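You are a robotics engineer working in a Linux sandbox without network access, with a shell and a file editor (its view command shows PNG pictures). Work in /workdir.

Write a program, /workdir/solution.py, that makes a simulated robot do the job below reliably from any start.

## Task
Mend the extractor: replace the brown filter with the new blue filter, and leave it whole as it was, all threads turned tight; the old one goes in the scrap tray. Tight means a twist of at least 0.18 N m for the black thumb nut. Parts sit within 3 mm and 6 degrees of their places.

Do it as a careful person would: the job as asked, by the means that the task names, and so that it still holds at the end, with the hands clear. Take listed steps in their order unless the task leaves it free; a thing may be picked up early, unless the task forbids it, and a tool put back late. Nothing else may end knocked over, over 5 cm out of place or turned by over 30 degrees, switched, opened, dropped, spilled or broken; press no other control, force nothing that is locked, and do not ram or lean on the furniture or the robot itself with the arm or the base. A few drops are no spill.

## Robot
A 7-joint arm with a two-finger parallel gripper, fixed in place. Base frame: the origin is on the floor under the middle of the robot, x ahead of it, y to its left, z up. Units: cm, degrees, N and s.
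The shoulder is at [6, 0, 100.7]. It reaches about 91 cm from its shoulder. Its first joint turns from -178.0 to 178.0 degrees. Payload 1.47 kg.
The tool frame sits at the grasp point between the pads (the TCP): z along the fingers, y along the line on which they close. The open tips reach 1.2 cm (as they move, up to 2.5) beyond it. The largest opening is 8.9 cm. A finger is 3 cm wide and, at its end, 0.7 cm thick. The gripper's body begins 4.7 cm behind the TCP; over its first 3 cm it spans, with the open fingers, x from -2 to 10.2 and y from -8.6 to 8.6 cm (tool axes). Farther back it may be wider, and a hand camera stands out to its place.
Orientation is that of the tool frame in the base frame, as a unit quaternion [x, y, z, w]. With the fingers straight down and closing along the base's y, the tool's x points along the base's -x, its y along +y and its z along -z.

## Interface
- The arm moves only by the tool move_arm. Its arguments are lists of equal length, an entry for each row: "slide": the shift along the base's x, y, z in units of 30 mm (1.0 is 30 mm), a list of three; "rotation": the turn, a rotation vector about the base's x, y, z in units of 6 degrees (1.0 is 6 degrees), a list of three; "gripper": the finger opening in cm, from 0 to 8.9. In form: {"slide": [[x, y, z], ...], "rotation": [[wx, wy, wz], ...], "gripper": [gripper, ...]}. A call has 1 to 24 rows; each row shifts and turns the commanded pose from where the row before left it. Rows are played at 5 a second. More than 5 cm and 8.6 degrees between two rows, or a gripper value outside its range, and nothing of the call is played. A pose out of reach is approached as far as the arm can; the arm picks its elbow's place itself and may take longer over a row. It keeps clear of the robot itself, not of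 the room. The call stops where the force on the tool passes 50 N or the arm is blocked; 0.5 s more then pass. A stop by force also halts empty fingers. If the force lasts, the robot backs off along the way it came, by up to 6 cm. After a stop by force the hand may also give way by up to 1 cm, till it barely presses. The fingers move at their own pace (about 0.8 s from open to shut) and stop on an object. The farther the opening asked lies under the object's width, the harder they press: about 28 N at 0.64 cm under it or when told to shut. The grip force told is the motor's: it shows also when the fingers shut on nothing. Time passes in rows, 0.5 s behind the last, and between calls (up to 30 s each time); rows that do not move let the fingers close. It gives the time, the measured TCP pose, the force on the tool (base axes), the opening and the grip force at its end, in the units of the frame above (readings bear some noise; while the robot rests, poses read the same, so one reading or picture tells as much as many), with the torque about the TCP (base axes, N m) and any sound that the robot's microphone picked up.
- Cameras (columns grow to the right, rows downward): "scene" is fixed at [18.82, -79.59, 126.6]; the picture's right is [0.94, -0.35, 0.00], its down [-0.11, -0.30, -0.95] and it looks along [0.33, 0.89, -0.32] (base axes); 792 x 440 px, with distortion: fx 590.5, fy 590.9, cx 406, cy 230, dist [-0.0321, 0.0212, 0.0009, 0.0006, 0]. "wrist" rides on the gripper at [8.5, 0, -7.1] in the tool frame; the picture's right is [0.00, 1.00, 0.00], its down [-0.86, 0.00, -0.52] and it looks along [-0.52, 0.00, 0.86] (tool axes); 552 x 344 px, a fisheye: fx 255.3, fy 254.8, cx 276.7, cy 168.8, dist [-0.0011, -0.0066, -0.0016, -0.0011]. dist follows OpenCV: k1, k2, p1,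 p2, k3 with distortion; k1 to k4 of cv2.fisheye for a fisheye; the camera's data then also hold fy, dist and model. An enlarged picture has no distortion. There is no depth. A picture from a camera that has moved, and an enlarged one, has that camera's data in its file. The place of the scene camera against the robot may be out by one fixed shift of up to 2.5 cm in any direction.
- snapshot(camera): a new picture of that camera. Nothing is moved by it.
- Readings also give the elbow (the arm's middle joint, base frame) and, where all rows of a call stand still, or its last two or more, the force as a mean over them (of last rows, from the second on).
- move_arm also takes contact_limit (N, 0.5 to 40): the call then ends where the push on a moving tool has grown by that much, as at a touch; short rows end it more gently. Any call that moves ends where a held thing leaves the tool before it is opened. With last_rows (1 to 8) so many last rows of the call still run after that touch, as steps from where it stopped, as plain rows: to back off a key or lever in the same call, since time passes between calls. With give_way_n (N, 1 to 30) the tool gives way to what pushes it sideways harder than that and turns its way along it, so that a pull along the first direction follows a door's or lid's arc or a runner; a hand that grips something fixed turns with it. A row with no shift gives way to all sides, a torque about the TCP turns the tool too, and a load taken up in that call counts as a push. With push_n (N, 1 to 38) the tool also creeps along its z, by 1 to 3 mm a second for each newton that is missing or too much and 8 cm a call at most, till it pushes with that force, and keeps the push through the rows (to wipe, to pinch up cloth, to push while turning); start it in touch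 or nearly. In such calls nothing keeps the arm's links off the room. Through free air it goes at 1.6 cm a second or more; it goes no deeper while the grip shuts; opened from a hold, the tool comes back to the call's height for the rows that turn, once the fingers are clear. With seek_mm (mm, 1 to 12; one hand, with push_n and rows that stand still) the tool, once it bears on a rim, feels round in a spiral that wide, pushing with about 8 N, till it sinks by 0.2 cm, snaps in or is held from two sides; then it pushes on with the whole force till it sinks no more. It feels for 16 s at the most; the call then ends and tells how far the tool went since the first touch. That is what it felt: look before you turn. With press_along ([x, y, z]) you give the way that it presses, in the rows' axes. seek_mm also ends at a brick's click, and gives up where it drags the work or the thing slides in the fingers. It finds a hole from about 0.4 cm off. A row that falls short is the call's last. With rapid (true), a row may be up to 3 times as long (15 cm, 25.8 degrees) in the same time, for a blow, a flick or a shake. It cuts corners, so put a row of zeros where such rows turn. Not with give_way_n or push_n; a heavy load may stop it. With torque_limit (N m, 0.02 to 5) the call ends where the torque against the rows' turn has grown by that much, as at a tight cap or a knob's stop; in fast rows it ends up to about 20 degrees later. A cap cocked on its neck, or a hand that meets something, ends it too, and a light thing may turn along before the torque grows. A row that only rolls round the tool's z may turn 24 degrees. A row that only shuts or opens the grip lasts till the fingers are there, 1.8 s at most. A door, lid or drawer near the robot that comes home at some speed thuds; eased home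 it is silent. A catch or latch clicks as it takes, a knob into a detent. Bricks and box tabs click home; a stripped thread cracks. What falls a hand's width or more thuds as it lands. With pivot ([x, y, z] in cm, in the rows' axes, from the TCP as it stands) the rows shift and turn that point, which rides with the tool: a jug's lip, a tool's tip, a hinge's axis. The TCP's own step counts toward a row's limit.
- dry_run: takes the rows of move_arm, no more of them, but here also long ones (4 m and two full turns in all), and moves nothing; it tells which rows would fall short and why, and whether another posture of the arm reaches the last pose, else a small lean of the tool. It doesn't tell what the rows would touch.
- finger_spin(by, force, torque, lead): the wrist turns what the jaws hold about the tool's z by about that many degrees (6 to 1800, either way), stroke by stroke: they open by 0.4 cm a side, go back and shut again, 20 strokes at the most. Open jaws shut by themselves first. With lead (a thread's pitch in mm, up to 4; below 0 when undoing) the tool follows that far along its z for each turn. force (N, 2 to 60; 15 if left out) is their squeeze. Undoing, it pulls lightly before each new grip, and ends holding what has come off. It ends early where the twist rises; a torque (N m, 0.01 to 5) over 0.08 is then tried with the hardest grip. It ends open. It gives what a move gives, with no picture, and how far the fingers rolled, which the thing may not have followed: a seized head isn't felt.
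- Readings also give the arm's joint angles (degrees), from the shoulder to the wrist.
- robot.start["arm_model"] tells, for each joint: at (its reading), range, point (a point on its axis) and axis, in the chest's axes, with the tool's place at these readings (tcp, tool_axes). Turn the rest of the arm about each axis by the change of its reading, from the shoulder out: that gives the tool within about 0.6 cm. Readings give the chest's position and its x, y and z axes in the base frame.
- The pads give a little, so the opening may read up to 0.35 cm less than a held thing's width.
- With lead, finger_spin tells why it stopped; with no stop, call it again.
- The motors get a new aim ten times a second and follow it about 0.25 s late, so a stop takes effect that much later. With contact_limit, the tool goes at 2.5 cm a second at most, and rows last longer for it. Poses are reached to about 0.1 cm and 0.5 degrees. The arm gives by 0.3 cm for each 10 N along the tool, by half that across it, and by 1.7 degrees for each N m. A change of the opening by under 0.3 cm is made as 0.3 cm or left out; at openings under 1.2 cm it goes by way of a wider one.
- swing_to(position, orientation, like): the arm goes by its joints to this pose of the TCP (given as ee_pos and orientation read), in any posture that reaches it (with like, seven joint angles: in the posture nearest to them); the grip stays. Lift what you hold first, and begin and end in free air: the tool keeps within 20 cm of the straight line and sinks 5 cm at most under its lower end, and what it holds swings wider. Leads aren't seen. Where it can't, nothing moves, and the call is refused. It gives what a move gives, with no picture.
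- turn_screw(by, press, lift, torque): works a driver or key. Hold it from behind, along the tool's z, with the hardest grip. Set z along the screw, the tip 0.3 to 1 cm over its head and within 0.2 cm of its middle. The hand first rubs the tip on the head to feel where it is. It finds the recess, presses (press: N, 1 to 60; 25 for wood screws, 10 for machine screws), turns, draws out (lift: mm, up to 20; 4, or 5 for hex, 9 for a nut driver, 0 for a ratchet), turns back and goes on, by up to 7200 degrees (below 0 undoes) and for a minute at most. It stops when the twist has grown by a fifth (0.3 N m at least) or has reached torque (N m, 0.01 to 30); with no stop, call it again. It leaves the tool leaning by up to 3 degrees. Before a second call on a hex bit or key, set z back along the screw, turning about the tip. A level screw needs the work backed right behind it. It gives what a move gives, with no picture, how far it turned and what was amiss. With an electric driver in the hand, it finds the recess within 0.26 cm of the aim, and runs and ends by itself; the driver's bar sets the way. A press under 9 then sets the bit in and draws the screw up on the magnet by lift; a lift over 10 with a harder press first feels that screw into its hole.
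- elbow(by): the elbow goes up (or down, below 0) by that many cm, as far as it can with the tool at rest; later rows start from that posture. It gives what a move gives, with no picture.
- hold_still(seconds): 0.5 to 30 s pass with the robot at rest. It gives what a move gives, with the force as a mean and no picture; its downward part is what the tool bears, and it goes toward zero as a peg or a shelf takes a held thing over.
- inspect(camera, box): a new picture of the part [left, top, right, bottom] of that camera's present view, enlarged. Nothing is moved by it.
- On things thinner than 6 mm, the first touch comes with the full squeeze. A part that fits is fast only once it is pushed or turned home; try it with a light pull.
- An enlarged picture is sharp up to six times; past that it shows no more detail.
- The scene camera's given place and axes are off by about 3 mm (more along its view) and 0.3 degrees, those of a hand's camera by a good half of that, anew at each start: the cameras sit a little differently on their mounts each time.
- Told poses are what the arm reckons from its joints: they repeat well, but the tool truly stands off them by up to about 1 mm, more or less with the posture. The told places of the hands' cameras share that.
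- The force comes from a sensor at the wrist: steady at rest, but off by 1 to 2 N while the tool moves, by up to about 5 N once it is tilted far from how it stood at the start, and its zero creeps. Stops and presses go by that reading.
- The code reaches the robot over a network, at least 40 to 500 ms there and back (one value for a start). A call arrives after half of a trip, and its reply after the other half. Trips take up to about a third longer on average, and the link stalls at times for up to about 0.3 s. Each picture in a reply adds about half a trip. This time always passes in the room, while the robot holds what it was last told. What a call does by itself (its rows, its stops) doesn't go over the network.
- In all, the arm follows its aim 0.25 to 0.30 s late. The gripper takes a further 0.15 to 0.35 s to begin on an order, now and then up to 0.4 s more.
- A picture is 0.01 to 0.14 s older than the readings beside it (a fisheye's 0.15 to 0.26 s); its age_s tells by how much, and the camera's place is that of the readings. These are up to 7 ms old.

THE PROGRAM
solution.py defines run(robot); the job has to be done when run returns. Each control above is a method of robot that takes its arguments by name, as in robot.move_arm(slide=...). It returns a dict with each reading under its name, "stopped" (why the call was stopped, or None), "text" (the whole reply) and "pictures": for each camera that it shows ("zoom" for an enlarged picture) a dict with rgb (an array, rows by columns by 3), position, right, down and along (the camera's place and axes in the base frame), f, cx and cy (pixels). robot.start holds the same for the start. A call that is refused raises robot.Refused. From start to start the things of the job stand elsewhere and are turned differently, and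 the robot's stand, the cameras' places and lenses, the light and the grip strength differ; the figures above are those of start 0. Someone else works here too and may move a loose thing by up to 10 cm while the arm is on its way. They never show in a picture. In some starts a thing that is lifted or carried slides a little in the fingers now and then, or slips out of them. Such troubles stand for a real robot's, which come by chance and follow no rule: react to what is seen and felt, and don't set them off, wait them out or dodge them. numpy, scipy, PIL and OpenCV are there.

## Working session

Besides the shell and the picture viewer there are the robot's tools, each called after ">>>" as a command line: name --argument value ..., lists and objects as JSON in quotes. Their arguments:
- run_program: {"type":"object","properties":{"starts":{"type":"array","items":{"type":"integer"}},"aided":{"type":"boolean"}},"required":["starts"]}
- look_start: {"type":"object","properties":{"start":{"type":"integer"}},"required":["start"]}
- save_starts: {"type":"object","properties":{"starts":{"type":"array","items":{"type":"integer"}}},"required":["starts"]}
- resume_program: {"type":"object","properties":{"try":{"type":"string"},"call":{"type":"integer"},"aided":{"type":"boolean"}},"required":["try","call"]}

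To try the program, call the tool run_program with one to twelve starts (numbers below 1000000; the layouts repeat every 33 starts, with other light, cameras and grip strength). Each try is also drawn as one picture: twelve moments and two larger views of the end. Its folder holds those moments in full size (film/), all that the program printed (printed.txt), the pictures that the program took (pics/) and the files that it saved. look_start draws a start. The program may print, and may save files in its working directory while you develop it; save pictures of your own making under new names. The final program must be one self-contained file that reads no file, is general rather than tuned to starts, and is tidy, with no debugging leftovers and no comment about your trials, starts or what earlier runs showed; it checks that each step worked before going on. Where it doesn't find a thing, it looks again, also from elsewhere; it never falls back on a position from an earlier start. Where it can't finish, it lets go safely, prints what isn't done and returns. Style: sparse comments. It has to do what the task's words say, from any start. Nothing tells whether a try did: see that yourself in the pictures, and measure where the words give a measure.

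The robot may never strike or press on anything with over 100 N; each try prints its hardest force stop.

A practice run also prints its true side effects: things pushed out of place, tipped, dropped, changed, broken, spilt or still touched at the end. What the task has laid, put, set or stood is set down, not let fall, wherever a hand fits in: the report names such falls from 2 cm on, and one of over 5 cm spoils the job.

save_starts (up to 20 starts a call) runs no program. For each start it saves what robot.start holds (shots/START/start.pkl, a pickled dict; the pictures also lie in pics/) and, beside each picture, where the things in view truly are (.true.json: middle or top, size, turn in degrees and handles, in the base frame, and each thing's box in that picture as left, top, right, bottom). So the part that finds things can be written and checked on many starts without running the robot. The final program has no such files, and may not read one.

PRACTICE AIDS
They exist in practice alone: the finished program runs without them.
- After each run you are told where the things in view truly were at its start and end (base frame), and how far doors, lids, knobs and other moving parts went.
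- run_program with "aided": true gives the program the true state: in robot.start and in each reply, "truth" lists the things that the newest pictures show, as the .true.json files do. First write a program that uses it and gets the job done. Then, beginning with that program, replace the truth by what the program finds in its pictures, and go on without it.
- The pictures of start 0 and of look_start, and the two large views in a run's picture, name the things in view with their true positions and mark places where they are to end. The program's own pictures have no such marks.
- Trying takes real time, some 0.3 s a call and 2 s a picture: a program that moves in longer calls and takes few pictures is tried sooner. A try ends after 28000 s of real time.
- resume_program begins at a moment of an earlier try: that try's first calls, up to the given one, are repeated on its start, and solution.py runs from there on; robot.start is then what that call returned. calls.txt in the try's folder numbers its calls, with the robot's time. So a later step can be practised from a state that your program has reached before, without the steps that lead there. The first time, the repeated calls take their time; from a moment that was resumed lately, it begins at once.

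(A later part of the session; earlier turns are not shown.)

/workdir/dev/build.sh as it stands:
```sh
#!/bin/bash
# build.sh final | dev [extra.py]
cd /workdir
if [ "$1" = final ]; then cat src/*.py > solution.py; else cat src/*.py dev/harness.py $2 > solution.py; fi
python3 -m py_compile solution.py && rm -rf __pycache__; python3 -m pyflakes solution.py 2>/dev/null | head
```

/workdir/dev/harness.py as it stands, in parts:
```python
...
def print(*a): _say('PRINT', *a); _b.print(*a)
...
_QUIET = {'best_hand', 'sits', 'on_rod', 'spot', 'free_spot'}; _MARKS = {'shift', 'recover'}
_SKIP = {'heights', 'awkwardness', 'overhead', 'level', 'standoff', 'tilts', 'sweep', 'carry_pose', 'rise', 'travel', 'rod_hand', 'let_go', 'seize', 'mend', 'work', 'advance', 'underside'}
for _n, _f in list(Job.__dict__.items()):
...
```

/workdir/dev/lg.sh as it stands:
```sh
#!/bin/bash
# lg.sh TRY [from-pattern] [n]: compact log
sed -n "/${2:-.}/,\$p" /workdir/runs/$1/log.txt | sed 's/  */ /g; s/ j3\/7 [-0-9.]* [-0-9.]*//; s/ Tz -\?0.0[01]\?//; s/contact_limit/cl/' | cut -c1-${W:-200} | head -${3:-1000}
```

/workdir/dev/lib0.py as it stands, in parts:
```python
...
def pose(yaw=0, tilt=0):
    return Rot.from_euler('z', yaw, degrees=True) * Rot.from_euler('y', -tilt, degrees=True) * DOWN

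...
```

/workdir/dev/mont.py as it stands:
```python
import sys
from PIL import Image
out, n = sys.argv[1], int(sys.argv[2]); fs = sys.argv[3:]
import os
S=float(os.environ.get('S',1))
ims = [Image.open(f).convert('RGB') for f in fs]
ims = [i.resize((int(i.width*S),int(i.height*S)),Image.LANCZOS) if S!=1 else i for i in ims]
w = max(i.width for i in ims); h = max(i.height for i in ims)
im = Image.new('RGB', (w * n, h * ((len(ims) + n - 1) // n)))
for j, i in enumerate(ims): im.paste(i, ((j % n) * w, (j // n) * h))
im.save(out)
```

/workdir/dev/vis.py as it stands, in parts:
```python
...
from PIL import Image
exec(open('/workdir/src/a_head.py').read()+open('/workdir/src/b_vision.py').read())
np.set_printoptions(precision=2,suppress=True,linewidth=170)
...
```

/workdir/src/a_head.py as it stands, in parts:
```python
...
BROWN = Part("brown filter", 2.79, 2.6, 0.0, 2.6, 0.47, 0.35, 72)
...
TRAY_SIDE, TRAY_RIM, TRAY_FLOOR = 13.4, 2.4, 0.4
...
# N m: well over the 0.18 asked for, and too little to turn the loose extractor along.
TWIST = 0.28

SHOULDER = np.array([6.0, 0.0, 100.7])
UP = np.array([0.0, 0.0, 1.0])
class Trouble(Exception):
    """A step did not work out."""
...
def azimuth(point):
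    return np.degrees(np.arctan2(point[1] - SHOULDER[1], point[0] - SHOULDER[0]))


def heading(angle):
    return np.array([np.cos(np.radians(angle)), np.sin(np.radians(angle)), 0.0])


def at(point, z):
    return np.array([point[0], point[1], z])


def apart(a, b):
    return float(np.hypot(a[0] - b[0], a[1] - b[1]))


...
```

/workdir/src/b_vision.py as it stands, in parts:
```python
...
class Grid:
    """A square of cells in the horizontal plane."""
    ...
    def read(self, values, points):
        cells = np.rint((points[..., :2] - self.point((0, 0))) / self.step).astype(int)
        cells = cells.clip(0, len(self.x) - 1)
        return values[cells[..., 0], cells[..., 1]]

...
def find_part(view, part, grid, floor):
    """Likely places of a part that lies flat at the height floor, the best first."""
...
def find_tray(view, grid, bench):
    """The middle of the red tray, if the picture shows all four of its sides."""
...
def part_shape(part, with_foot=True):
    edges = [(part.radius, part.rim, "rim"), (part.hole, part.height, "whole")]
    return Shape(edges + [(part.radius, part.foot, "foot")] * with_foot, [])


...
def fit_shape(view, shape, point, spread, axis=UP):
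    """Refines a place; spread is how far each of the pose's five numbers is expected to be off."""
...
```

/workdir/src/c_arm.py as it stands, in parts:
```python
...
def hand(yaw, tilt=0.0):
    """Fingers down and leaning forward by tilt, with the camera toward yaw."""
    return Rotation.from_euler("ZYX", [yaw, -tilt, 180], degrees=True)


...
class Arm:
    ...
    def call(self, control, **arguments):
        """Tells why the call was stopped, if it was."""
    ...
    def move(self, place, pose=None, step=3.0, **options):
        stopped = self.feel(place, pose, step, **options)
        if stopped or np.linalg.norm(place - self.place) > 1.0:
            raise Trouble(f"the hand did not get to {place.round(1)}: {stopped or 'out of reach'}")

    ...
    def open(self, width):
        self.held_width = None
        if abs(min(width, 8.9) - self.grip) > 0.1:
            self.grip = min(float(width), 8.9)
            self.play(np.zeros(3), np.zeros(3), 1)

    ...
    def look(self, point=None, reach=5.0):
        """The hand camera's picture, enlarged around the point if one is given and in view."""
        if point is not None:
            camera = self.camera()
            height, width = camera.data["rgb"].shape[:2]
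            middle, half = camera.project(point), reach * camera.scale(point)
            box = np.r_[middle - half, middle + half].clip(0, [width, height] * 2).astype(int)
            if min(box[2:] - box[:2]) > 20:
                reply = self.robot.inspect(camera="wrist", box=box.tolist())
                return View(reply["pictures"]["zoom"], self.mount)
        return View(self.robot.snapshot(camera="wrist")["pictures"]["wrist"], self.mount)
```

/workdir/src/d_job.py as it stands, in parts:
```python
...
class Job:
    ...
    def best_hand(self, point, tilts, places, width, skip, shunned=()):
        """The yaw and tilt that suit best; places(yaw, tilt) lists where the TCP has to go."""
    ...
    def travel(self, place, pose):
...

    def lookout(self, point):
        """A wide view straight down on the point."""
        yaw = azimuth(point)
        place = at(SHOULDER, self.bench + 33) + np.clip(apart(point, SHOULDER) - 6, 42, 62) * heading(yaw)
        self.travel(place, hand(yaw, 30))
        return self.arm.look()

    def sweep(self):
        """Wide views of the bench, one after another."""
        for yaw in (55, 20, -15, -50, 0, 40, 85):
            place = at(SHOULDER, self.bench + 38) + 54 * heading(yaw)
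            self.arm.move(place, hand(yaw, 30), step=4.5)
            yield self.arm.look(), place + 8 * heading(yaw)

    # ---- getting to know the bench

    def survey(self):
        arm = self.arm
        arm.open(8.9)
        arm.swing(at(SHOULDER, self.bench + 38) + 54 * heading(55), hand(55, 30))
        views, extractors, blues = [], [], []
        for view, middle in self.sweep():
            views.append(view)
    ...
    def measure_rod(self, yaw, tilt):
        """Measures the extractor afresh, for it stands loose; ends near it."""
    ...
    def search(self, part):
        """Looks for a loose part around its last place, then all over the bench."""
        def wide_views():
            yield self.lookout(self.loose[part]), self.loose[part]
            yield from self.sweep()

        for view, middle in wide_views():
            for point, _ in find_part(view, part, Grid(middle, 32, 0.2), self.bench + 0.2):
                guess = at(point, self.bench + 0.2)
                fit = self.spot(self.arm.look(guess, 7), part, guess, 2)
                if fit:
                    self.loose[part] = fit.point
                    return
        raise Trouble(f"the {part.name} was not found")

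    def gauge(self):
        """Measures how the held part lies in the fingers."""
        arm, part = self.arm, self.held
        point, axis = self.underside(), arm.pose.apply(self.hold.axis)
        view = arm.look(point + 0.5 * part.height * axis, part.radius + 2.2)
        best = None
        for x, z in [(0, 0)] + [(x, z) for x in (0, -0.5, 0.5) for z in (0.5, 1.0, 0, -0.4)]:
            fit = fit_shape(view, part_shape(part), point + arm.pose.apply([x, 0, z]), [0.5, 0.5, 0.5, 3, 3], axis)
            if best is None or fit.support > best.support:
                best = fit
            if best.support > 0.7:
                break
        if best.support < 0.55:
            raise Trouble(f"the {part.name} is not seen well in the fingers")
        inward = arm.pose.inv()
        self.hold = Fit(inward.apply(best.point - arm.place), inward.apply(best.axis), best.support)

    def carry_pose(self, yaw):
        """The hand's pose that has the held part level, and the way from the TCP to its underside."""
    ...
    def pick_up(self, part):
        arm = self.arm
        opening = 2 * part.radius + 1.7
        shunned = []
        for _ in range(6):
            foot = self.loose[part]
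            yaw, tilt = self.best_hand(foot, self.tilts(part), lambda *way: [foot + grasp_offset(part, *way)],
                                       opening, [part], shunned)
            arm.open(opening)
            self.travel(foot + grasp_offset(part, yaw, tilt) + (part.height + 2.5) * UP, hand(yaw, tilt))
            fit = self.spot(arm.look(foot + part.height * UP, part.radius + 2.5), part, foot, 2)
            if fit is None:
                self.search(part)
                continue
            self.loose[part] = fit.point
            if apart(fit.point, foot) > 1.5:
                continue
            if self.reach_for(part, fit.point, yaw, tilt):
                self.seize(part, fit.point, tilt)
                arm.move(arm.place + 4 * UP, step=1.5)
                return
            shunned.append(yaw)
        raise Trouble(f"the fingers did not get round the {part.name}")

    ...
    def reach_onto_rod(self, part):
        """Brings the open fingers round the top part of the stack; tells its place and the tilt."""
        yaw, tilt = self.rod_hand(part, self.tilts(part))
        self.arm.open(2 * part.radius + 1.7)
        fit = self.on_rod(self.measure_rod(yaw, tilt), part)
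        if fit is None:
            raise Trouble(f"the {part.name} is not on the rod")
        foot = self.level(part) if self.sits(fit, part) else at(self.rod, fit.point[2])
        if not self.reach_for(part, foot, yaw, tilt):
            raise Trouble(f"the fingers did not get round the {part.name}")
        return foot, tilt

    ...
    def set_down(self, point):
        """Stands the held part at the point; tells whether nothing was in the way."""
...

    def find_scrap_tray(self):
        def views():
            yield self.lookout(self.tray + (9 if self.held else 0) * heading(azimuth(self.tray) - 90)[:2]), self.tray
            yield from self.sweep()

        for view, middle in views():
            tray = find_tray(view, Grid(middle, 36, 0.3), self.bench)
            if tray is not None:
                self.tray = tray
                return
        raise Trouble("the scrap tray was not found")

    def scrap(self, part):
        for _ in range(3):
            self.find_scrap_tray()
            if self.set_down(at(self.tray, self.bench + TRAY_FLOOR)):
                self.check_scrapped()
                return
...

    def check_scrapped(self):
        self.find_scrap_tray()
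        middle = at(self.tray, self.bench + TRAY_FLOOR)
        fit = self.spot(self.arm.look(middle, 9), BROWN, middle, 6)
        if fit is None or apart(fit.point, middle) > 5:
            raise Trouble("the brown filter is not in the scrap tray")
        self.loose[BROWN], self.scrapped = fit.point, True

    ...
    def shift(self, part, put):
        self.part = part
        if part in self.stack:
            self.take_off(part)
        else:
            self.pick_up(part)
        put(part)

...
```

>>> run_program --starts '[1,2,3,8,14,20,29,31]' --aided true

```text
start 1: the program ran to its end; ended at 830 s after 240 calls; force stops 0; side effects: none; picture: runs/014_start1/film.png
truly, at the start (base frame, cm): white fume extractor middle [57.9, 22.4, 81.3], turned -89.0 degrees; blue filter middle [49.1, 46.2, 75.7], turned -106.0 degrees; pleated paper filter middle [57.9, 22.4, 83.4], turned -89.0 degrees; green felt filter middle [57.9, 22.4, 85.4], turned -89.0 degrees; grey filter cover middle [57.9, 22.4, 86.7], turned -89.0 degrees; black thumb nut middle [57.9, 22.4, 88.1], turned -89.0 degrees; brown filter middle [57.9, 22.4, 80.9], turned -89.0 degrees; scrap tray top [49.8, -2.3, 74.4], turned -99.0 degrees; scrap tray middle [49.8, -2.3, 75.2], turned -99.0 degrees
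truly, at the end (base frame, cm): white fume extractor middle [57.9, 22.5, 81.3], turned -89.0 degrees; blue filter middle [57.9, 22.4, 80.9], turned -130.0 degrees; pleated paper filter middle [58.0, 22.5, 83.4], turned -89.0 degrees; green felt filter middle [57.9, 22.5, 85.4], turned -89.0 degrees; grey filter cover middle [57.9, 22.5, 86.7], turned -89.0 degrees; black thumb nut middle [57.9, 22.5, 88.1], turned 63.0 degrees; brown filter middle [50.2, -2.3, 75.7], turned -145.0 degrees; scrap tray top [49.8, -2.3, 74.4], turned -99.0 degrees; extractor leaflet middle [78.7, 28.4, 87.3], turned -90.0 degrees; scrap tray middle [49.8, -2.3, 75.2], turned -99.0 degrees; spares tray middle [49.1, 46.2, 74.6], turned -106.0 degrees
calls 240 sim 829.2 real 1068 done True []

start 2: the program ran to its end; ended at 847 s after 315 calls; force stops 0; side effects: ex clogged is still touched; picture: runs/014_start2/film.png
truly, at the start (base frame, cm): white fume extractor middle [49.7, 30.2, 81.3], turned -84.0 degrees; blue filter middle [49.6, 64.5, 75.7], turned -114.0 degrees; pleated paper filter middle [49.7, 30.2, 83.4], turned -84.0 degrees; green felt filter middle [49.7, 30.2, 85.4], turned -84.0 degrees; grey filter cover middle [49.7, 30.2, 86.7], turned -84.0 degrees; black thumb nut middle [49.7, 30.2, 88.1], turned -84.0 degrees; brown filter middle [49.7, 30.2, 80.9], turned -84.0 degrees; scrap tray top [45.6, 10.7, 74.4], turned -74.0 degrees
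truly, at the end (base frame, cm): white fume extractor middle [49.7, 30.2, 81.3], turned -84.0 degrees; blue filter middle [49.6, 64.5, 75.7], turned -114.0 degrees; pleated paper filter middle [38.0, 42.5, 75.2], turned -65.0 degrees; green felt filter middle [59.5, -3.6, 74.8], turned -122.0 degrees; grey filter cover middle [33.5, 23.9, 74.5], turned -78.0 degrees; black thumb nut middle [45.0, 47.0, 74.8], turned -66.0 degrees; brown filter middle [10.7, 53.5, 110.3], turned -35.0 degrees; scrap tray top [45.6, 10.7, 74.4], turned -74.0 degrees
  File "solution.py", line 933, in find_scrap_tray
    raise Trouble("the scrap tray was not found")
<run_path>.Trouble: the scrap tray was not found

calls 315 sim 846.3 real 974 done False ['447:the scrap tray was not found', '515:the scrap tray was not found', '582:the scrap tray was not found', '648:the scrap tray was not found', '713:the scrap tray was not found', '779:the scrap tray was not found', '846:the scrap tray was not found']

start 3: the program ran to its end; ended at 717 s after 333 calls; force stops 0; side effects: ex nut is still touched; picture: runs/014_start3/film.png
truly, at the start (base frame, cm): white fume extractor middle [48.6, 37.7, 81.3], turned -122.0 degrees; blue filter middle [49.3, 67.4, 75.7], turned -94.0 degrees; pleated paper filter middle [48.6, 37.7, 83.4], turned -122.0 degrees; green felt filter middle [48.6, 37.7, 85.4], turned -122.0 degrees; grey filter cover middle [48.6, 37.7, 86.7], turned -122.0 degrees; black thumb nut middle [48.6, 37.7, 88.1], turned -122.0 degrees; brown filter middle [48.6, 37.7, 80.9], turned -122.0 degrees
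truly, at the end (base frame, cm): white fume extractor middle [48.6, 37.7, 81.3], turned -122.0 degrees; blue filter middle [48.6, 37.7, 80.9], turned -110.0 degrees; pleated paper filter middle [48.6, 37.7, 83.4], turned -122.0 degrees; green felt filter middle [48.6, 37.7, 85.4], turned -123.0 degrees; grey filter cover middle [48.6, 37.6, 86.7], turned -122.0 degrees; black thumb nut middle [45.3, 34.7, 91.7], turned 56.0 degrees; brown filter middle [54.1, 18.9, 75.7], turned -142.0 degrees; scrap tray top [54.1, 18.8, 74.4], turned -90.0 degrees; scrap tray middle [54.1, 18.8, 75.2], turned -90.0 degrees; extractor leaflet middle [80.4, 34.5, 87.3], turned -96.0 degrees; spares tray middle [49.3, 67.4, 74.6], turned -94.0 degrees
757, in gauge
    raise Trouble(f"the {part.name} is not seen well in the fingers")
<run_path>.Trouble: the thumb nut is not seen well in the fingers

calls 333 sim 716.4 real 858 done False ['544:the thumb nut is not seen well in the fingers', '573:the thumb nut is not seen well in the fingers', '602:the thumb nut is not seen well in the fingers', '630:the thumb nut is not seen well in the fingers', '660:the thumb nut is not seen well in the fingers', '687:the thumb nut is not seen well in the fingers', '716:the thumb nut is not seen well in the fingers']

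start 8: the program ran to its end; ended at 844 s after 249 calls; force stops 0; side effects: none; picture: runs/014_start8/film.png
truly, at the start (base frame, cm): white fume extractor middle [41.4, 24.2, 81.3], turned -75.0 degrees; blue filter middle [53.9, 46.6, 75.7], turned -107.0 degrees; pleated paper filter middle [41.4, 24.2, 83.4], turned -75.0 degrees; green felt filter middle [41.4, 24.2, 85.4], turned -75.0 degrees; grey filter cover middle [41.4, 24.2, 86.7], turned -75.0 degrees; black thumb nut middle [41.4, 24.2, 88.1], turned -75.0 degrees; brown filter middle [41.4, 24.2, 80.9], turned -75.0 degrees; scrap tray top [50.2, -4.8, 74.4], turned -64.0 degrees
truly, at the end (base frame, cm): white fume extractor middle [41.3, 24.2, 81.3], turned -76.0 degrees; blue filter middle [41.3, 24.2, 80.9], turned -68.0 degrees; pleated paper filter middle [41.2, 24.1, 83.4], turned -76.0 degrees; green felt filter middle [41.3, 24.2, 85.4], turned -76.0 degrees; grey filter cover middle [41.3, 24.1, 86.7], turned -76.0 degrees; black thumb nut middle [41.3, 24.2, 88.1], turned -161.0 degrees; brown filter middle [50.3, -5.0, 75.7], turned -35.0 degrees; scrap tray top [50.2, -4.8, 74.4], turned -64.0 degrees; spares tray middle [53.9, 46.5, 74.6], turned -107.0 degrees; scrap tray middle [50.2, -4.8, 75.2], turned -64.0 degrees
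calls 249 sim 843.2 real 1165 done True []

start 14: the program ran to its end; ended at 759 s after 238 calls; force stops 0; side effects: none; picture: runs/014_start14/film.png
truly, at the start (base frame, cm): white fume extractor middle [61.8, 37.0, 81.3], turned -84.0 degrees; blue filter middle [52.3, 72.5, 75.7], turned -61.0 degrees; pleated paper filter middle [61.8, 37.0, 83.4], turned -84.0 degrees; green felt filter middle [61.8, 37.0, 85.4], turned -84.0 degrees; grey filter cover middle [61.8, 37.0, 86.7], turned -84.0 degrees; black thumb nut middle [61.8, 37.0, 88.1], turned -84.0 degrees; brown filter middle [61.8, 37.0, 80.9], turned -84.0 degrees; scrap tray top [51.3, 18.3, 74.4], turned -102.0 degrees
truly, at the end (base frame, cm): white fume extractor middle [61.8, 37.0, 81.3], turned -84.0 degrees; blue filter middle [61.8, 37.0, 80.9], turned -89.0 degrees; pleated paper filter middle [61.9, 37.0, 83.4], turned -84.0 degrees; green felt filter middle [61.9, 37.1, 85.4], turned -93.0 degrees; grey filter cover middle [61.9, 37.0, 86.7], turned -84.0 degrees; black thumb nut middle [61.8, 37.0, 88.1], turned -115.0 degrees; brown filter middle [51.3, 18.4, 75.7], turned -96.0 degrees; scrap tray top [51.3, 18.3, 74.4], turned -102.0 degrees; scrap tray middle [51.3, 18.3, 75.2], turned -102.0 degrees; extractor leaflet middle [83.9, 47.4, 87.3], turned -95.0 degrees
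calls 238 sim 758.6 real 1050 done True []

start 20: the program ran to its end; ended at 757 s after 232 calls; force stops 0; side effects: none; picture: runs/014_start20/film.png
truly, at the start (base frame, cm): white fume extractor middle [57.2, 21.0, 81.3], turned -156.0 degrees; blue filter middle [52.5, 51.9, 75.7], turned -110.0 degrees; pleated paper filter middle [57.2, 21.0, 83.4], turned -156.0 degrees; green felt filter middle [57.2, 21.0, 85.4], turned -156.0 degrees; grey filter cover middle [57.2, 21.0, 86.7], turned -156.0 degrees; black thumb nut middle [57.2, 21.0, 88.1], turned -156.0 degrees; brown filter middle [57.2, 21.0, 80.9], turned -156.0 degrees; scrap tray top [51.6, 3.7, 74.4], turned -87.0 degrees; scrap tray middle [51.6, 3.7, 75.2], turned -87.0 degrees
truly, at the end (base frame, cm): white fume extractor middle [57.2, 21.0, 81.3], turned -156.0 degrees; blue filter middle [57.2, 21.0, 80.9], turned -137.0 degrees; pleated paper filter middle [57.3, 21.0, 83.4], turned -157.0 degrees; green felt filter middle [57.2, 21.0, 85.4], turned -157.0 degrees; grey filter cover middle [57.3, 21.0, 86.7], turned -157.0 degrees; black thumb nut middle [57.2, 21.0, 88.1], turned 170.0 degrees; brown filter middle [52.2, 3.8, 75.7], turned -174.0 degrees; scrap tray top [51.6, 3.7, 74.4], turned -87.0 degrees; scrap tray middle [51.6, 3.7, 75.2], turned -87.0 degrees; extractor leaflet middle [80.0, 16.8, 87.3], turned -88.0 degrees
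calls 232 sim 757.0 real 996 done True []

start 29: the program ran to its end; ended at 763 s after 235 calls; force stops 0; side effects: none; picture: runs/014_start29/film.png
truly, at the start (base frame, cm): white fume extractor middle [70.6, 26.2, 81.3], turned -126.0 degrees; blue filter middle [63.6, 62.6, 75.7], turned -96.0 degrees; pleated paper filter middle [70.6, 26.2, 83.4], turned -126.0 degrees; green felt filter middle [70.6, 26.2, 85.4], turned -126.0 degrees; grey filter cover middle [70.6, 26.2, 86.7], turned -126.0 degrees; black thumb nut middle [70.6, 26.2, 88.1], turned -126.0 degrees; brown filter middle [70.6, 26.2, 80.9], turned -126.0 degrees; scrap tray top [63.2, 7.8, 74.4], turned -92.0 degrees
truly, at the end (base frame, cm): white fume extractor middle [70.6, 26.2, 81.3], turned -126.0 degrees; blue filter middle [70.6, 26.3, 80.9], turned -121.0 degrees; pleated paper filter middle [70.7, 26.3, 83.4], turned -125.0 degrees; green felt filter middle [70.6, 26.3, 85.4], turned -126.0 degrees; grey filter cover middle [70.6, 26.3, 86.7], turned -125.0 degrees; black thumb nut middle [70.6, 26.2, 88.1], turned -159.0 degrees; brown filter middle [63.4, 7.9, 75.7], turned -140.0 degrees; scrap tray top [63.2, 7.8, 74.4], turned -92.0 degrees; scrap tray middle [63.2, 7.8, 75.2], turned -92.0 degrees; extractor leaflet middle [91.0, 33.5, 87.3], turned -89.0 degrees
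calls 235 sim 762.2 real 1025 done True []

start 31: the program ran to its end; ended at 773 s after 240 calls; force stops 0; side effects: none; picture: runs/014_start31/film.png
truly, at the start (base frame, cm): white fume extractor middle [58.2, 45.5, 81.3], turned -97.0 degrees; blue filter middle [63.4, 63.1, 75.7], turned -59.0 degrees; pleated paper filter middle [58.2, 45.5, 83.4], turned -97.0 degrees; green felt filter middle [58.2, 45.5, 85.4], turned -97.0 degrees; grey filter cover middle [58.2, 45.5, 86.7], turned -97.0 degrees; black thumb nut middle [58.2, 45.5, 88.1], turned -97.0 degrees; brown filter middle [58.2, 45.5, 80.9], turned -97.0 degrees; scrap tray top [59.1, 13.2, 74.4], turned -88.0 degrees; scrap tray middle [59.1, 13.2, 75.2], turned -88.0 degrees
truly, at the end (base frame, cm): white fume extractor middle [58.2, 45.5, 81.3], turned -97.0 degrees; blue filter middle [58.2, 45.5, 80.9], turned -56.0 degrees; pleated paper filter middle [58.2, 45.5, 83.4], turned -67.0 degrees; green felt filter middle [58.2, 45.5, 85.4], turned -97.0 degrees; grey filter cover middle [58.2, 45.4, 86.7], turned -97.0 degrees; black thumb nut middle [58.2, 45.5, 88.1], turned -129.0 degrees; brown filter middle [59.2, 13.2, 75.7], turned -124.0 degrees; scrap tray top [59.1, 13.2, 74.4], turned -88.0 degrees; spares tray middle [63.4, 63.1, 74.6], turned -59.0 degrees; scrap tray middle [59.1, 13.2, 75.2], turned -88.0 degrees
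calls 240 sim 772.5 real 1104 done True []
```

```bash
cd /workdir; dev/lg.sh 014_start2 'scrap brown' 22; echo; dev/lg.sh 014_start3 'start_nut' 16; for s in 1 2 3 8 14 20 29 31; do echo $s $(grep -E 'mount \[' runs/014_start$s/log.txt | sed 's/.*rod/rod/') nutsup $(grep -A14 -E '> gauge' runs/014_start$s/log.txt | grep -c fit_shape) seeks $(grep -c seek_mm runs/014_start$s/log.txt) press $(grep -c give_way runs/014_start$s/log.txt) elb $(grep -c elbo runs/014_start$s/log.txt); done
cat > dev/pic.py <<'EOF'
# pic.py TRY call [call...] : the pictures taken at these calls
import sys,glob,re,os
def picfile(tr,call):
    calls=[l.split() for l in open(f'/workdir/runs/{tr}/calls.txt')]
    pics=[int(c[0]) for c in calls if c[-1] in('inspect','snapshot')]
    files=[f for f in sorted(glob.glob(f'/workdir/runs/{tr}/pics/*.png'),key=lambda f:int(os.path.basename(f).split('_')[0])) if not os.path.basename(f).startswith('000')]
    return files[pics.index(call)-len(pics)]
if __name__=='__main__': print(' '.join(picfile(sys.argv[1],int(c)) for c in sys.argv[2:]))
EOF
```

```text
 415.3 > scrap brown filter
 415.3 > find_scrap_tray
 415.3 > lookout [48.32 2.09]
 417.5 #108 move [49.74 30.27 94.07] y34 t35.9 F [0.3, -0.8, -0.3]7 w 5.57 
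 417.5 TRUE brown filter [49.7 30.2 92.2] yaw -84.0 tilt 0
 420.9 #109 move [ 47.94 2.06 107.1 ] y3 t29.9 F [0.0, -0.3, -0.4]2 w 5.57 
 420.9 TRUE brown filter [ 47.7 2. 105.2] yaw -115.0 tilt 6
 420.9 #110 snapshot {}
 420.9 TRUE brown filter [ 47.7 2.1 105.2] yaw -115.0 tilt 6
 424.9 #111 move [ 36.97 44.32 112.08] y55 t30.0 F [0.3, -0.5, -0.3]3 w 5.57 
 424.9 TRUE brown filter [ 36.9 44.2 110.2] yaw -63.0 tilt 6
 424.9 #112 snapshot {}
 424.9 TRUE brown filter [ 36.9 44.1 110.2] yaw -63.0 tilt 6
 428.5 #113 move [ 56.75 18.48 112.09] y20 t30.0 F [0.1, -0.6, -0.5]4 w 5.57 
 428.5 TRUE brown filter [ 56.6 18.4 110.2] yaw -98.0 tilt 6
 428.5 #114 snapshot {}
 432.0 #115 move [ 58.2 -14. 112.11] y-15 t30.1 F [0.3, -0.5, -0.5]2 w 5.57 
 432.0 TRUE brown filter [ 58. -14. 110.3] yaw -133.0 tilt 6
 432.0 #116 snapshot {}
 432.0 TRUE brown filter [ 58. -14. 110.2] yaw -133.0 tilt 6
 435.5 #117 move [ 40.62 -41.41 112.04] y-50 t29.7 F [-0.3, -0.3, -0.6]3 w 5.57 
 435.5 TRUE brown filter [ 40.5 -41.2 110.2] yaw -168.0 tilt 6

 525.0 > shift thumb nut start_nut
 525.0 > pick_up thumb nut
 525.0 < best_hand [40.37 0] 
 526.9 #205 move [48.65 37.59 93.97] y42 t-0.0 F [-0.2, 0.3, 0.2] w 4.69 
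 528.9 #206 move [37.02 26.42 93.91] y41 t0.1 F [0.5, 0.1, 0.1] w 4.69 
 530.6 #207 move [37.11 26.5 87.03] y40 t-0.0 F [0.2, 0.3, 0.2]2 w 4.69 
 533.8 #208 move {'cl': 6} [37.12 26.37 81.09] y40 t0.1 F [0.1, 0.5, 0.7] w 4.69 
 533.8 #209 inspect {'box': [211, 119, 344, 252]}
 533.8 < find_part [[[37.08 26.42] 0.73]] 
 533.8 < fit_shape Fit([37.16 26.53 74.13] lean 1.5 sup 0.81) 
 533.8 < face_likeness 1.00 
 533.8 < find_part [[[37.2 26.54] 0.73]] 
 533.8 < fit_shape Fit([37.17 26.53 74.15] lean 1.4 sup 0.79) 
 533.8 < face_likeness 1.00 
 533.8 < spot Fit([37.16 26.53 74.13] lean 1.5 sup 0.81) 
 533.8 > reach_for thumb nut [37.16 26.53 74.13] 40.37 0
1 rod [57.96 22.39 74.01] mount [-0.06 -0.03 0.4 -0. 0.03 0.05] nutsup 27 seeks 1 press 0 elb 1
2 rod [49.76 30.25 74.07] mount [-0.06 -0.01 -0.08 -0.01 0.1 0.06] nutsup 15 seeks 0 press 0 elb 3
3 rod [48.63 37.61 73.98] mount [-0.07 -0.17 -0.12 -0.1 -0.02 0. ] nutsup 204 seeks 0 press 0 elb 1
8 rod [41.42 24.08 74.08] mount [ 0.11 -0.01 0.06 0.01 -0.03 0.05] nutsup 15 seeks 1 press 0 elb 15
14 rod [61.75 37.06 74.07] mount [ 0.22 -0.03 -0.31 -0.02 -0.13 -0.06] nutsup 15 seeks 0 press 1 elb 3
20 rod [57.25 20.98 74.01] mount [ 0.15 0.05 -0.19 0.01 -0.02 -0.01] nutsup 15 seeks 0 press 0 elb 1
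29 rod [70.55 26.23 74.07] mount [-0.06 -0.14 -0.02 -0.05 -0.04 0.01] nutsup 15 seeks 1 press 1 elb 1
31 rod [58.17 45.54 74.09] mount [-0.05 0.09 -0.16 0.04 0.01 0. ] nutsup 27 seeks 1 press 0 elb 3
```

```bash
cd /workdir && dev/lg.sh 014_start3 '> start_nut' 30 | grep -v 'sup 0.[0-3]' ; n=$(dev/lg.sh 014_start3 '> start_nut' 30 | grep -A1 '> gauge' | grep -o '#[0-9]*' | tr -d '#' | head -1); echo $n; S=0.9 python3 dev/mont.py v/a.png 3 $(python3 dev/pic.py 014_start2 110 114 116) $(python3 dev/pic.py 014_start3 209 $n)
```

```text
 540.7 > start_nut thumb nut
 540.7 > over_rod thumb nut
 540.7 < best_hand [41.44 0] 
 540.7 > measure_rod 41.44 0
 542.9 #214 move [37.06 26.56 93.96] y40 t-0.0 F [0.1, 0.3, 0.0] w 2.87 
 542.9 TRUE black thumb nut [37.1 26.6 91.7] yaw 55.0 tilt 1
 544.6 #215 move [45.3 34.6 93.99] y41 t0.0 F [0.3, 0.2, -0.1] w 2.87 
 544.6 TRUE black thumb nut [45.3 34.6 91.7] yaw 57.0 tilt 1
 544.6 #216 inspect {'box': [173, 0, 382, 194]}
 544.6 < fit_shape Fit([48.66 37.65 73.98] lean 0.0 sup 1.00) 
 544.6 rod [48.66 37.65 73.98] mount 
 544.6 > gauge
 544.6 #217 inspect {'box': [204, 148, 353, 297]}
 544.6 < fit_shape Fit([45.3 34.59 90.91] lean 1.4 sup 0.53) 
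 544.6 < fit_shape Fit([45.29 34.59 90.91] lean 1.4 sup 0.53) 
 544.6 < fit_shape Fit([45.2 34.46 90.76] lean 1.3 sup 0.49) 
 544.6 < fit_shape Fit([45.3 34.59 90.91] lean 1.4 sup 0.53) 
 544.6 < fit_shape Fit([45.3 34.6 90.91] lean 1.5 sup 0.53) 
 544.6 < fit_shape Fit([45.29 34.59 90.9 ] lean 1.3 sup 0.53) 
 544.6 < fit_shape Fit([45.29 34.58 90.9 ] lean 1.2 sup 0.53) 
 544.6 < fit_shape Fit([45.3 34.6 90.91] lean 1.5 sup 0.53) 
 544.6 < fit_shape Fit([45.3 34.6 90.92] lean 1.5 sup 0.53) 
 544.6 ! TROUBLE in gauge the thumb nut is not seen well in the fingers
 544.6 > recover
 544.6 > park thumb nut
 544.6 < free_spot [37. 26.5 73.98] 
217
```

View /workdir/v/a.png

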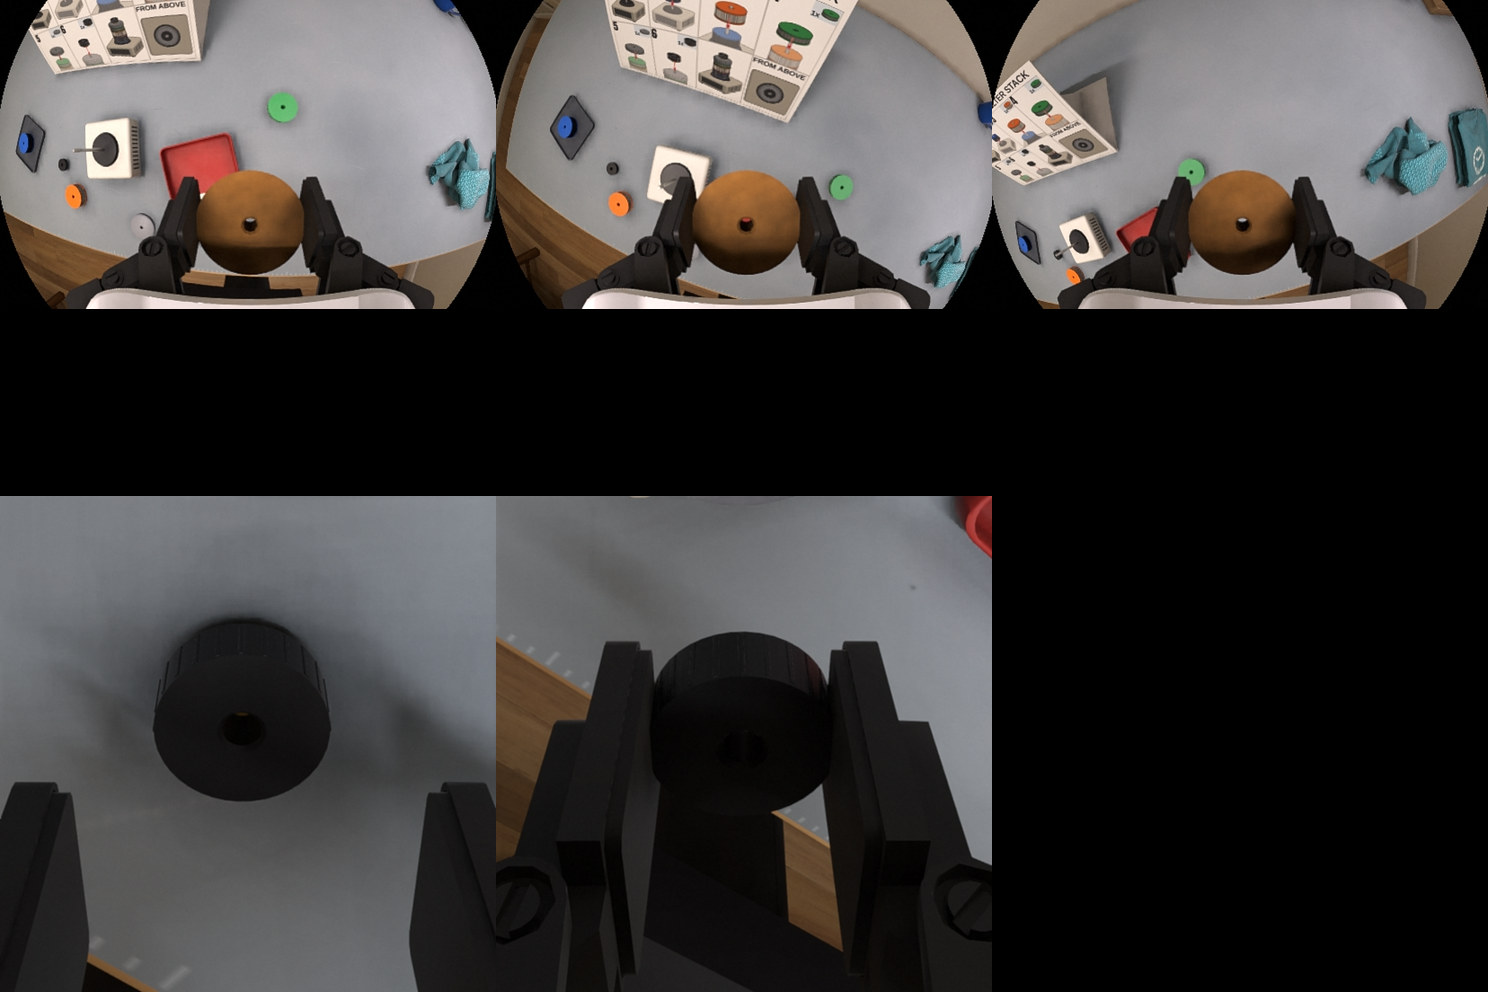

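```bash
cd /workdir && for s in 1 8 29 31; do dev/lg.sh 014_start$s | grep -B9 -A3 seek_mm | grep -vE 'fit_shape|inspect|gauge' | cut -c1-170; echo; done; grep -A0 elbo runs/014_start8/log.txt | sed 's/  */ /g' | cut -c1-150 | head -5; for s in 1 8 14 20 29 31; do grep -A2 -E "fing \{'by': (1800|45)" runs/014_start$s/log.txt | grep -oE "rolled: [-0-9.]*|nut \[.*yaw [-0-9.]*|STOP.{20}" | sed 's/nut \[[0-9. ]* \([0-9.]*\) *\]/\1/' | tr '\n' ' '; echo; done
```

```text
 627.2 #224 move [58.04 22.49 94. ] y23 t-0.2 F [-0.3, 0.3, -0.3] w 2.92 
 627.2 TRUE black thumb nut [58. 22.5 91.8] yaw 97.0 tilt 0
 628.7 #225 move [57.95 22.34 92.04] y24 t-0.2 F [-0.2, 0.0, -0.3] w 2.92 
 628.7 TRUE black thumb nut [57.9 22.4 89.8] yaw 98.0 tilt 1
 630.0 #226 move [58.03 22.48 92.03] y24 t-0.2 F [-0.3, 0.1, -0.3] w 2.92 
 630.0 TRUE black thumb nut [58. 22.5 89.8] yaw 98.0 tilt 1
 630.0 < over_rod [23.32 [58. 22.45 92. ]] 
 632.4 #227 move {'cl': 3} [58.03 22.5 91.43] y24 t-0.2 F [-0.5, -0.2, 0.1] w 2.92 STOP row 7: contact
 632.4 TRUE black thumb nut [58. 22.5 89.2] yaw 98.0 tilt 1
 635.9 #228 move {'push_n': 4, 'seek_mm': 3} [57.97 22.43 90.9 ] y23 t-0.2 F [-0.1, -0.2, -0.1] w 2.92 STOP row 5: it sank and bears again, or is held from two sides
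 635.9 TRUE white fume extractor [57.9 22.5 81.3] yaw -89.0 tilt 0
 635.9 TRUE black thumb nut [57.9 22.5 88.7] yaw 98.0 tilt 0
 635.9 > run_down

 625.2 hold [-0.02 0.04 3.01] [ 0. -0.01 -1. ] world [37.65 21.5 91.05]
 627.7 #230 move [41.3 24.05 94.04] y34 t0.4 F [0.0, -0.2, -0.1] w 2.89 
 627.7 TRUE black thumb nut [41.4 24.1 91.9] yaw -71.0 tilt 1
 629.0 #231 move [41.37 24.05 92.11] y34 t-0.3 F [0.2, -0.4, -0.2] w 2.89 
 629.0 TRUE black thumb nut [41.4 24.2 90. ] yaw -71.0 tilt 1
 629.0 < over_rod [34.20 [41.34 24.08 92.1 ]] 
 631.7 #232 move {'cl': 3} [41.37 24.07 91.29] y34 t-0.3 F [-0.5, -0.3, -0.2]2 w 2.89 STOP row 9: contact
 631.7 TRUE black thumb nut [41.4 24.2 89.2] yaw -71.0 tilt 1
 644.3 #233 move {'push_n': 4, 'seek_mm': 3} [41.29 24.06 90.8 ] y35 t-0.5 F [0.0, -1.0, 0.0] w 2.89 STOP row 5: it sank and bears again, or is held from two sides
 644.3 TRUE blue filter [41.4 24.1 80.9] yaw -66.0 tilt 0
 644.3 TRUE pleated paper filter [41.3 24.1 83.4] yaw -74.0 tilt 0
 644.3 TRUE black thumb nut [41.3 24.2 88.7] yaw -71.0 tilt 0

 564.4 hold [-0.05 -0.01 2.96] [-0.01 -0.01 -1. ] world [66.3 24.56 91.04]
 566.2 #221 move [70.53 26.23 94. ] y22 t-0.2 F [-0.3, 0.8, 0.3] w 3.01 
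 566.2 TRUE black thumb nut [70.6 26.3 91.8] yaw -127.0 tilt 1
 567.3 #222 move [70.65 26.23 92.05] y22 t0.3 F [-0.3, 0.5, 0.2] w 3.01 
 567.3 TRUE black thumb nut [70.7 26.3 89.8] yaw -127.0 tilt 1
 567.3 < over_rod [22.13 [70.6 26.27 92.03]] 
 569.4 #223 move {'cl': 3} [70.63 26.27 91.5 ] y22 t0.2 F [-1.0, 0.2, 0.7] w 3.01 STOP row 7: contact
 569.4 TRUE black thumb nut [70.7 26.3 89.3] yaw -127.0 tilt 1
 572.6 #224 move {'push_n': 4, 'seek_mm': 3} [70.52 26.18 90.94] y22 t0.2 F [0.3, 0.2, 0.3] w 3.01 STOP row 5: it sank and bears again, or is held from two sides
 572.6 TRUE green felt filter [70.7 26.2 85.4] yaw -126.0 tilt 0
 572.6 TRUE black thumb nut [70.6 26.2 88.7] yaw -127.0 tilt 0
 572.6 > run_down

 574.5 hold [-0.2 0.03 3.26] [-0.01 -0. -1. ] world [54.68 42.4 90.78]
 576.9 #225 move [58.31 45.64 94.05] y41 t-0.4 F [0.7, -0.1, -0.8] w 2.87 
 576.9 TRUE black thumb nut [58.2 45.5 91.6] yaw -94.0 tilt 0
 578.1 #226 move [58.32 45.67 92.36] y41 t0.4 F [0.6, 0.0, -0.4] w 2.87 
 578.1 TRUE black thumb nut [58.2 45.6 89.9] yaw -94.0 tilt 1
 578.1 < over_rod [41.10 [58.3 45.67 92.35]] 
 580.5 #227 move {'cl': 3} [58.3 45.64 91.65] y41 t0.2 F [0.1, -0.8, -0.4] w 2.87 STOP row 9: contact
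 580.5 TRUE black thumb nut [58.2 45.5 89.2] yaw -94.0 tilt 1
 583.8 #228 move {'push_n': 4, 'seek_mm': 3} [58.28 45.58 91.16] y41 t0.1 F [1.5, -0.6, 0.0] w 2.87 STOP row 5: it sank and bears again, or is held from two sides
 583.8 TRUE grey filter cover [58.2 45.4 86.7] yaw -96.0 tilt 0
 583.8 TRUE black thumb nut [58.2 45.5 88.7] yaw -94.0 tilt 0
 583.8 > run_down

 380.2 #97 elbo {'by': 10} [41.43 24.04 94.11] y-15 t36.1 F [0.0, -0.6, -0.4] Tz 0.04 w 7.37 j3/7 39.8 83.9 
--
 405.2 #108 elbo {'by': 10} [50.23 -5.04 94.11] y23 t35.7 F [0.7, -0.4, -0.4] Tz 0.04 w 5.51 j3/7 -27.0 -63.5 
--
 432.6 #122 elbo {'by': 10} [53.82 46.61 94.03] y44 t36.1 F [0.0, 0.0, -0.6] Tz -0.01 w 7.32 j3/7 18.5 15.6 
rolled: 1060.0 88.4 yaw 118.0 rolled: 900.0 STOP the twist at the wr rolled: 205.0 88.1 yaw 68.0 STOP the twist at the wr rolled: 1.0 88.1 yaw 63.0 
rolled: 1050.0 rolled: 900.0 STOP the twist at the wr rolled: 282.0 STOP the twist at the wr rolled: 0.0 
rolled: 1060.0 rolled: 900.0 STOP the twist at the wr rolled: 206.0 88.1 yaw -113.0 STOP the twist at the wr rolled: 1.0 88.1 yaw -115.0 
rolled: 1060.0 rolled: 900.0 88.1 yaw 44.0 STOP the twist at the wr rolled: 205.0 88.1 yaw 172.0 STOP the twist at the wr rolled: 0.0 88.1 yaw 170.0 
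rolled: 1060.0 88.4 yaw -106.0 rolled: 900.0 STOP the twist at the wr rolled: 207.0 STOP the twist at the wr rolled: 1.0 88.1 yaw -159.0 
rolled: 1060.0 88.4 yaw -75.0 rolled: 900.0 88.1 yaw 104.0 STOP the twist at the wr rolled: 206.0 88.1 yaw -128.0 STOP the twist at the wr rolled: 1.0 88.1 yaw -129.0 
```

```bash
cd /workdir && cat > dev/sum.py <<'EOF'
# sum.py PREFIX : one line per try: troubles, searches, unexplained moves, in-hand slides
import sys,glob,re,numpy as np
for d in sorted(glob.glob('/workdir/runs/%s*'%sys.argv[1]),key=lambda d:int(d.split('start')[1])):
    L=open(d+'/log.txt').read().split('\n'); ev=[]; last={}; cur=None; holds=[]
    for l in L:
        m=re.search(r'> shift (\w+ ?\w*?) (park|scrap|thread|start_nut)',l)
        if m: cur=m.group(1); holds=[]
        m=re.search(r'^ *([\d.]+) +TRUE (.*?) \[(.*?)\]',l)
        if m:
            p=np.array(m.group(3).split(),float); n=m.group(2)
            if n in last and np.linalg.norm(p-last[n])>.6 and (cur is None or cur.split()[0] not in n.replace('thumb nut','thumb')): ev.append('%s MOVED %s %.1f'%(m.group(1),n,np.linalg.norm(p-last[n])))
            last[n]=p
        m=re.search(r'^ *([\d.]+) +hold \[(.*?)\] \[(.*?)\]',l)
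        if m:
            h=np.array(m.group(2).split(),float); ax=np.array(m.group(3).split(),float)
            if holds and (np.linalg.norm(h-holds[-1][0])>.2 or np.linalg.norm(ax-holds[-1][1])>.07): ev.append('%s SLID %s %s'%(m.group(1),cur,(h-holds[-1][0]).round(1)))
            holds.append((h,ax))
        m=re.search(r'^ *([\d.]+) +(! TROUBLE in .*|> search .*|PRINT .*|< reach_for False|< set_down False)',l)
        if m: ev.append(m.group(1)+' '+m.group(2)[:90])
    print(d.split('/')[-1],'seek',sum('seek_mm' in l for l in L),'press',sum('give_way' in l for l in L),'|',' ; '.join(ev[:int(sys.argv[2]) if len(sys.argv)>2 else 6]))
EOF
python3 dev/sum.py 014 2
python3 - <<'EOF'
p='/workdir/src/d_job.py'; s=open(p).read()
def rep(a,b,n=1):
    global s
    assert s.count(a)>=1, a
    s=s.replace(a,b)
def between(a,b,new):
    global s
    i=s.index(a); k=s.index(b,i) if b else len(s); s=s[:i]+new+s[k:]
between("    def lookout(self","    def sweep(self",'''    def lookout(self, point):
        """A wide view down on the point, past whatever the fingers hold."""
        def places(yaw, _):
            if self.held:
                return [at(point, self.bench + 24) - 15 * heading(yaw)]
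            return [at(SHOULDER, self.bench + 33) + np.clip(apart(point, SHOULDER) - 6, 42, 62) * heading(yaw)]

        yaw, tilt = self.best_hand(point, [36], places, 6, []) if self.held else (azimuth(point), 30)
        self.travel(places(yaw, tilt)[0], hand(yaw, tilt))
        return self.arm.look()

''')
between("        best = None\n        for x, z in","        inward =",'''        best = None
        for x, z in [(0, 0)] + [(x, z) for x in (0, -0.5, 0.5) for z in (0.5, 1.0, 0, -0.4)]:
            fit = fit_shape(view, part_shape(part), point + arm.pose.apply([x, 0, z]), [0.5, 0.5, 0.5, 3, 3], axis)
            if best is None or fit.support > best.support + 0.05:
                best = fit
            if best.support > 0.7:
                break
        # The black nut shows little of its outline against the fingers or a dark floor.
        if best.support < (0.35 if np.linalg.norm(best.point - point) < 0.3 else 0.5):
            return False
''')
rep("inward.apply(best.axis), best.support)\n","inward.apply(best.axis), best.support)\n        return True\n")
rep('"""Measures how the held part lies in the fingers."""','"""Measures how the held part lies in the fingers; tells whether it was seen."""')
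rep("        self.measure_rod(yaw, tilt)\n        self.gauge()\n","        self.measure_rod(yaw, tilt)\n        if not self.gauge():\n            raise Trouble(f\"the {part.name} is not seen well in the fingers\")\n")
rep("                arm.move(arm.place + 4 * UP, step=1.5)\n                return\n","                arm.move(arm.place + 4 * UP, step=1.5)\n                self.gauge()\n                return\n")
between("    def find_scrap_tray(self","    def check_scrapped",'''    def find_scrap_tray(self):
        for view, middle in self.wide_views(self.tray):
            tray = find_tray(view, Grid(middle, 36, 0.3), self.bench)
            if tray is not None:
                self.tray = tray
                return
        raise Trouble("the scrap tray was not found")

    def scrap(self, part):
        tray = find_tray(self.lookout(self.tray), Grid(self.tray, 25, 0.3), self.bench)
        if tray is not None:
            self.tray = tray
        if not self.set_down(at(self.tray, self.bench + TRAY_FLOOR)):
            raise Trouble(f"the {part.name} could not be set down in the tray")
        self.check_scrapped()

''')
between("        def wide_views():","            for point, _ in find_part(view, part, Grid(middle, 32","        for view, middle in self.wide_views(self.loose[part]):\n")
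rep("    # ---- getting to know","""    def wide_views(self, point):
        yield self.lookout(point), point
        yield from self.sweep()

    # ---- getting to know""")
rep('''        self.part = part
        if part in self.stack:''','''        self.part = part
        if part is BROWN:
            self.find_scrap_tray()
        if part in self.stack:''')
open(p,'w').write(s)
p='/workdir/src/a_head.py'; s=open(p).read()
rep("TWIST = 0.28","TWIST = 0.3")
open(p,'w').write(s)
p='/workdir/dev/harness.py'; s=open(p).read()
rep("'underside'}","'underside', 'wide_views'}")
open(p,'w').write(s)
EOF
dev/build.sh dev
```

```text
014_start1 seek 1 press 0 | 
014_start2 seek 0 press 0 | 447.2 ! TROUBLE in find_scrap_tray the scrap tray was not found ; 515.4 ! TROUBLE in find_scrap_tray the scrap tray was not found
014_start3 seek 0 press 0 | 544.6 ! TROUBLE in gauge the thumb nut is not seen well in the fingers ; 573.1 ! TROUBLE in gauge the thumb nut is not seen well in the fingers
014_start8 seek 1 press 0 | 
014_start14 seek 0 press 1 | 
014_start20 seek 0 press 0 | 
014_start29 seek 1 press 1 | 
014_start31 seek 1 press 0 | 
```

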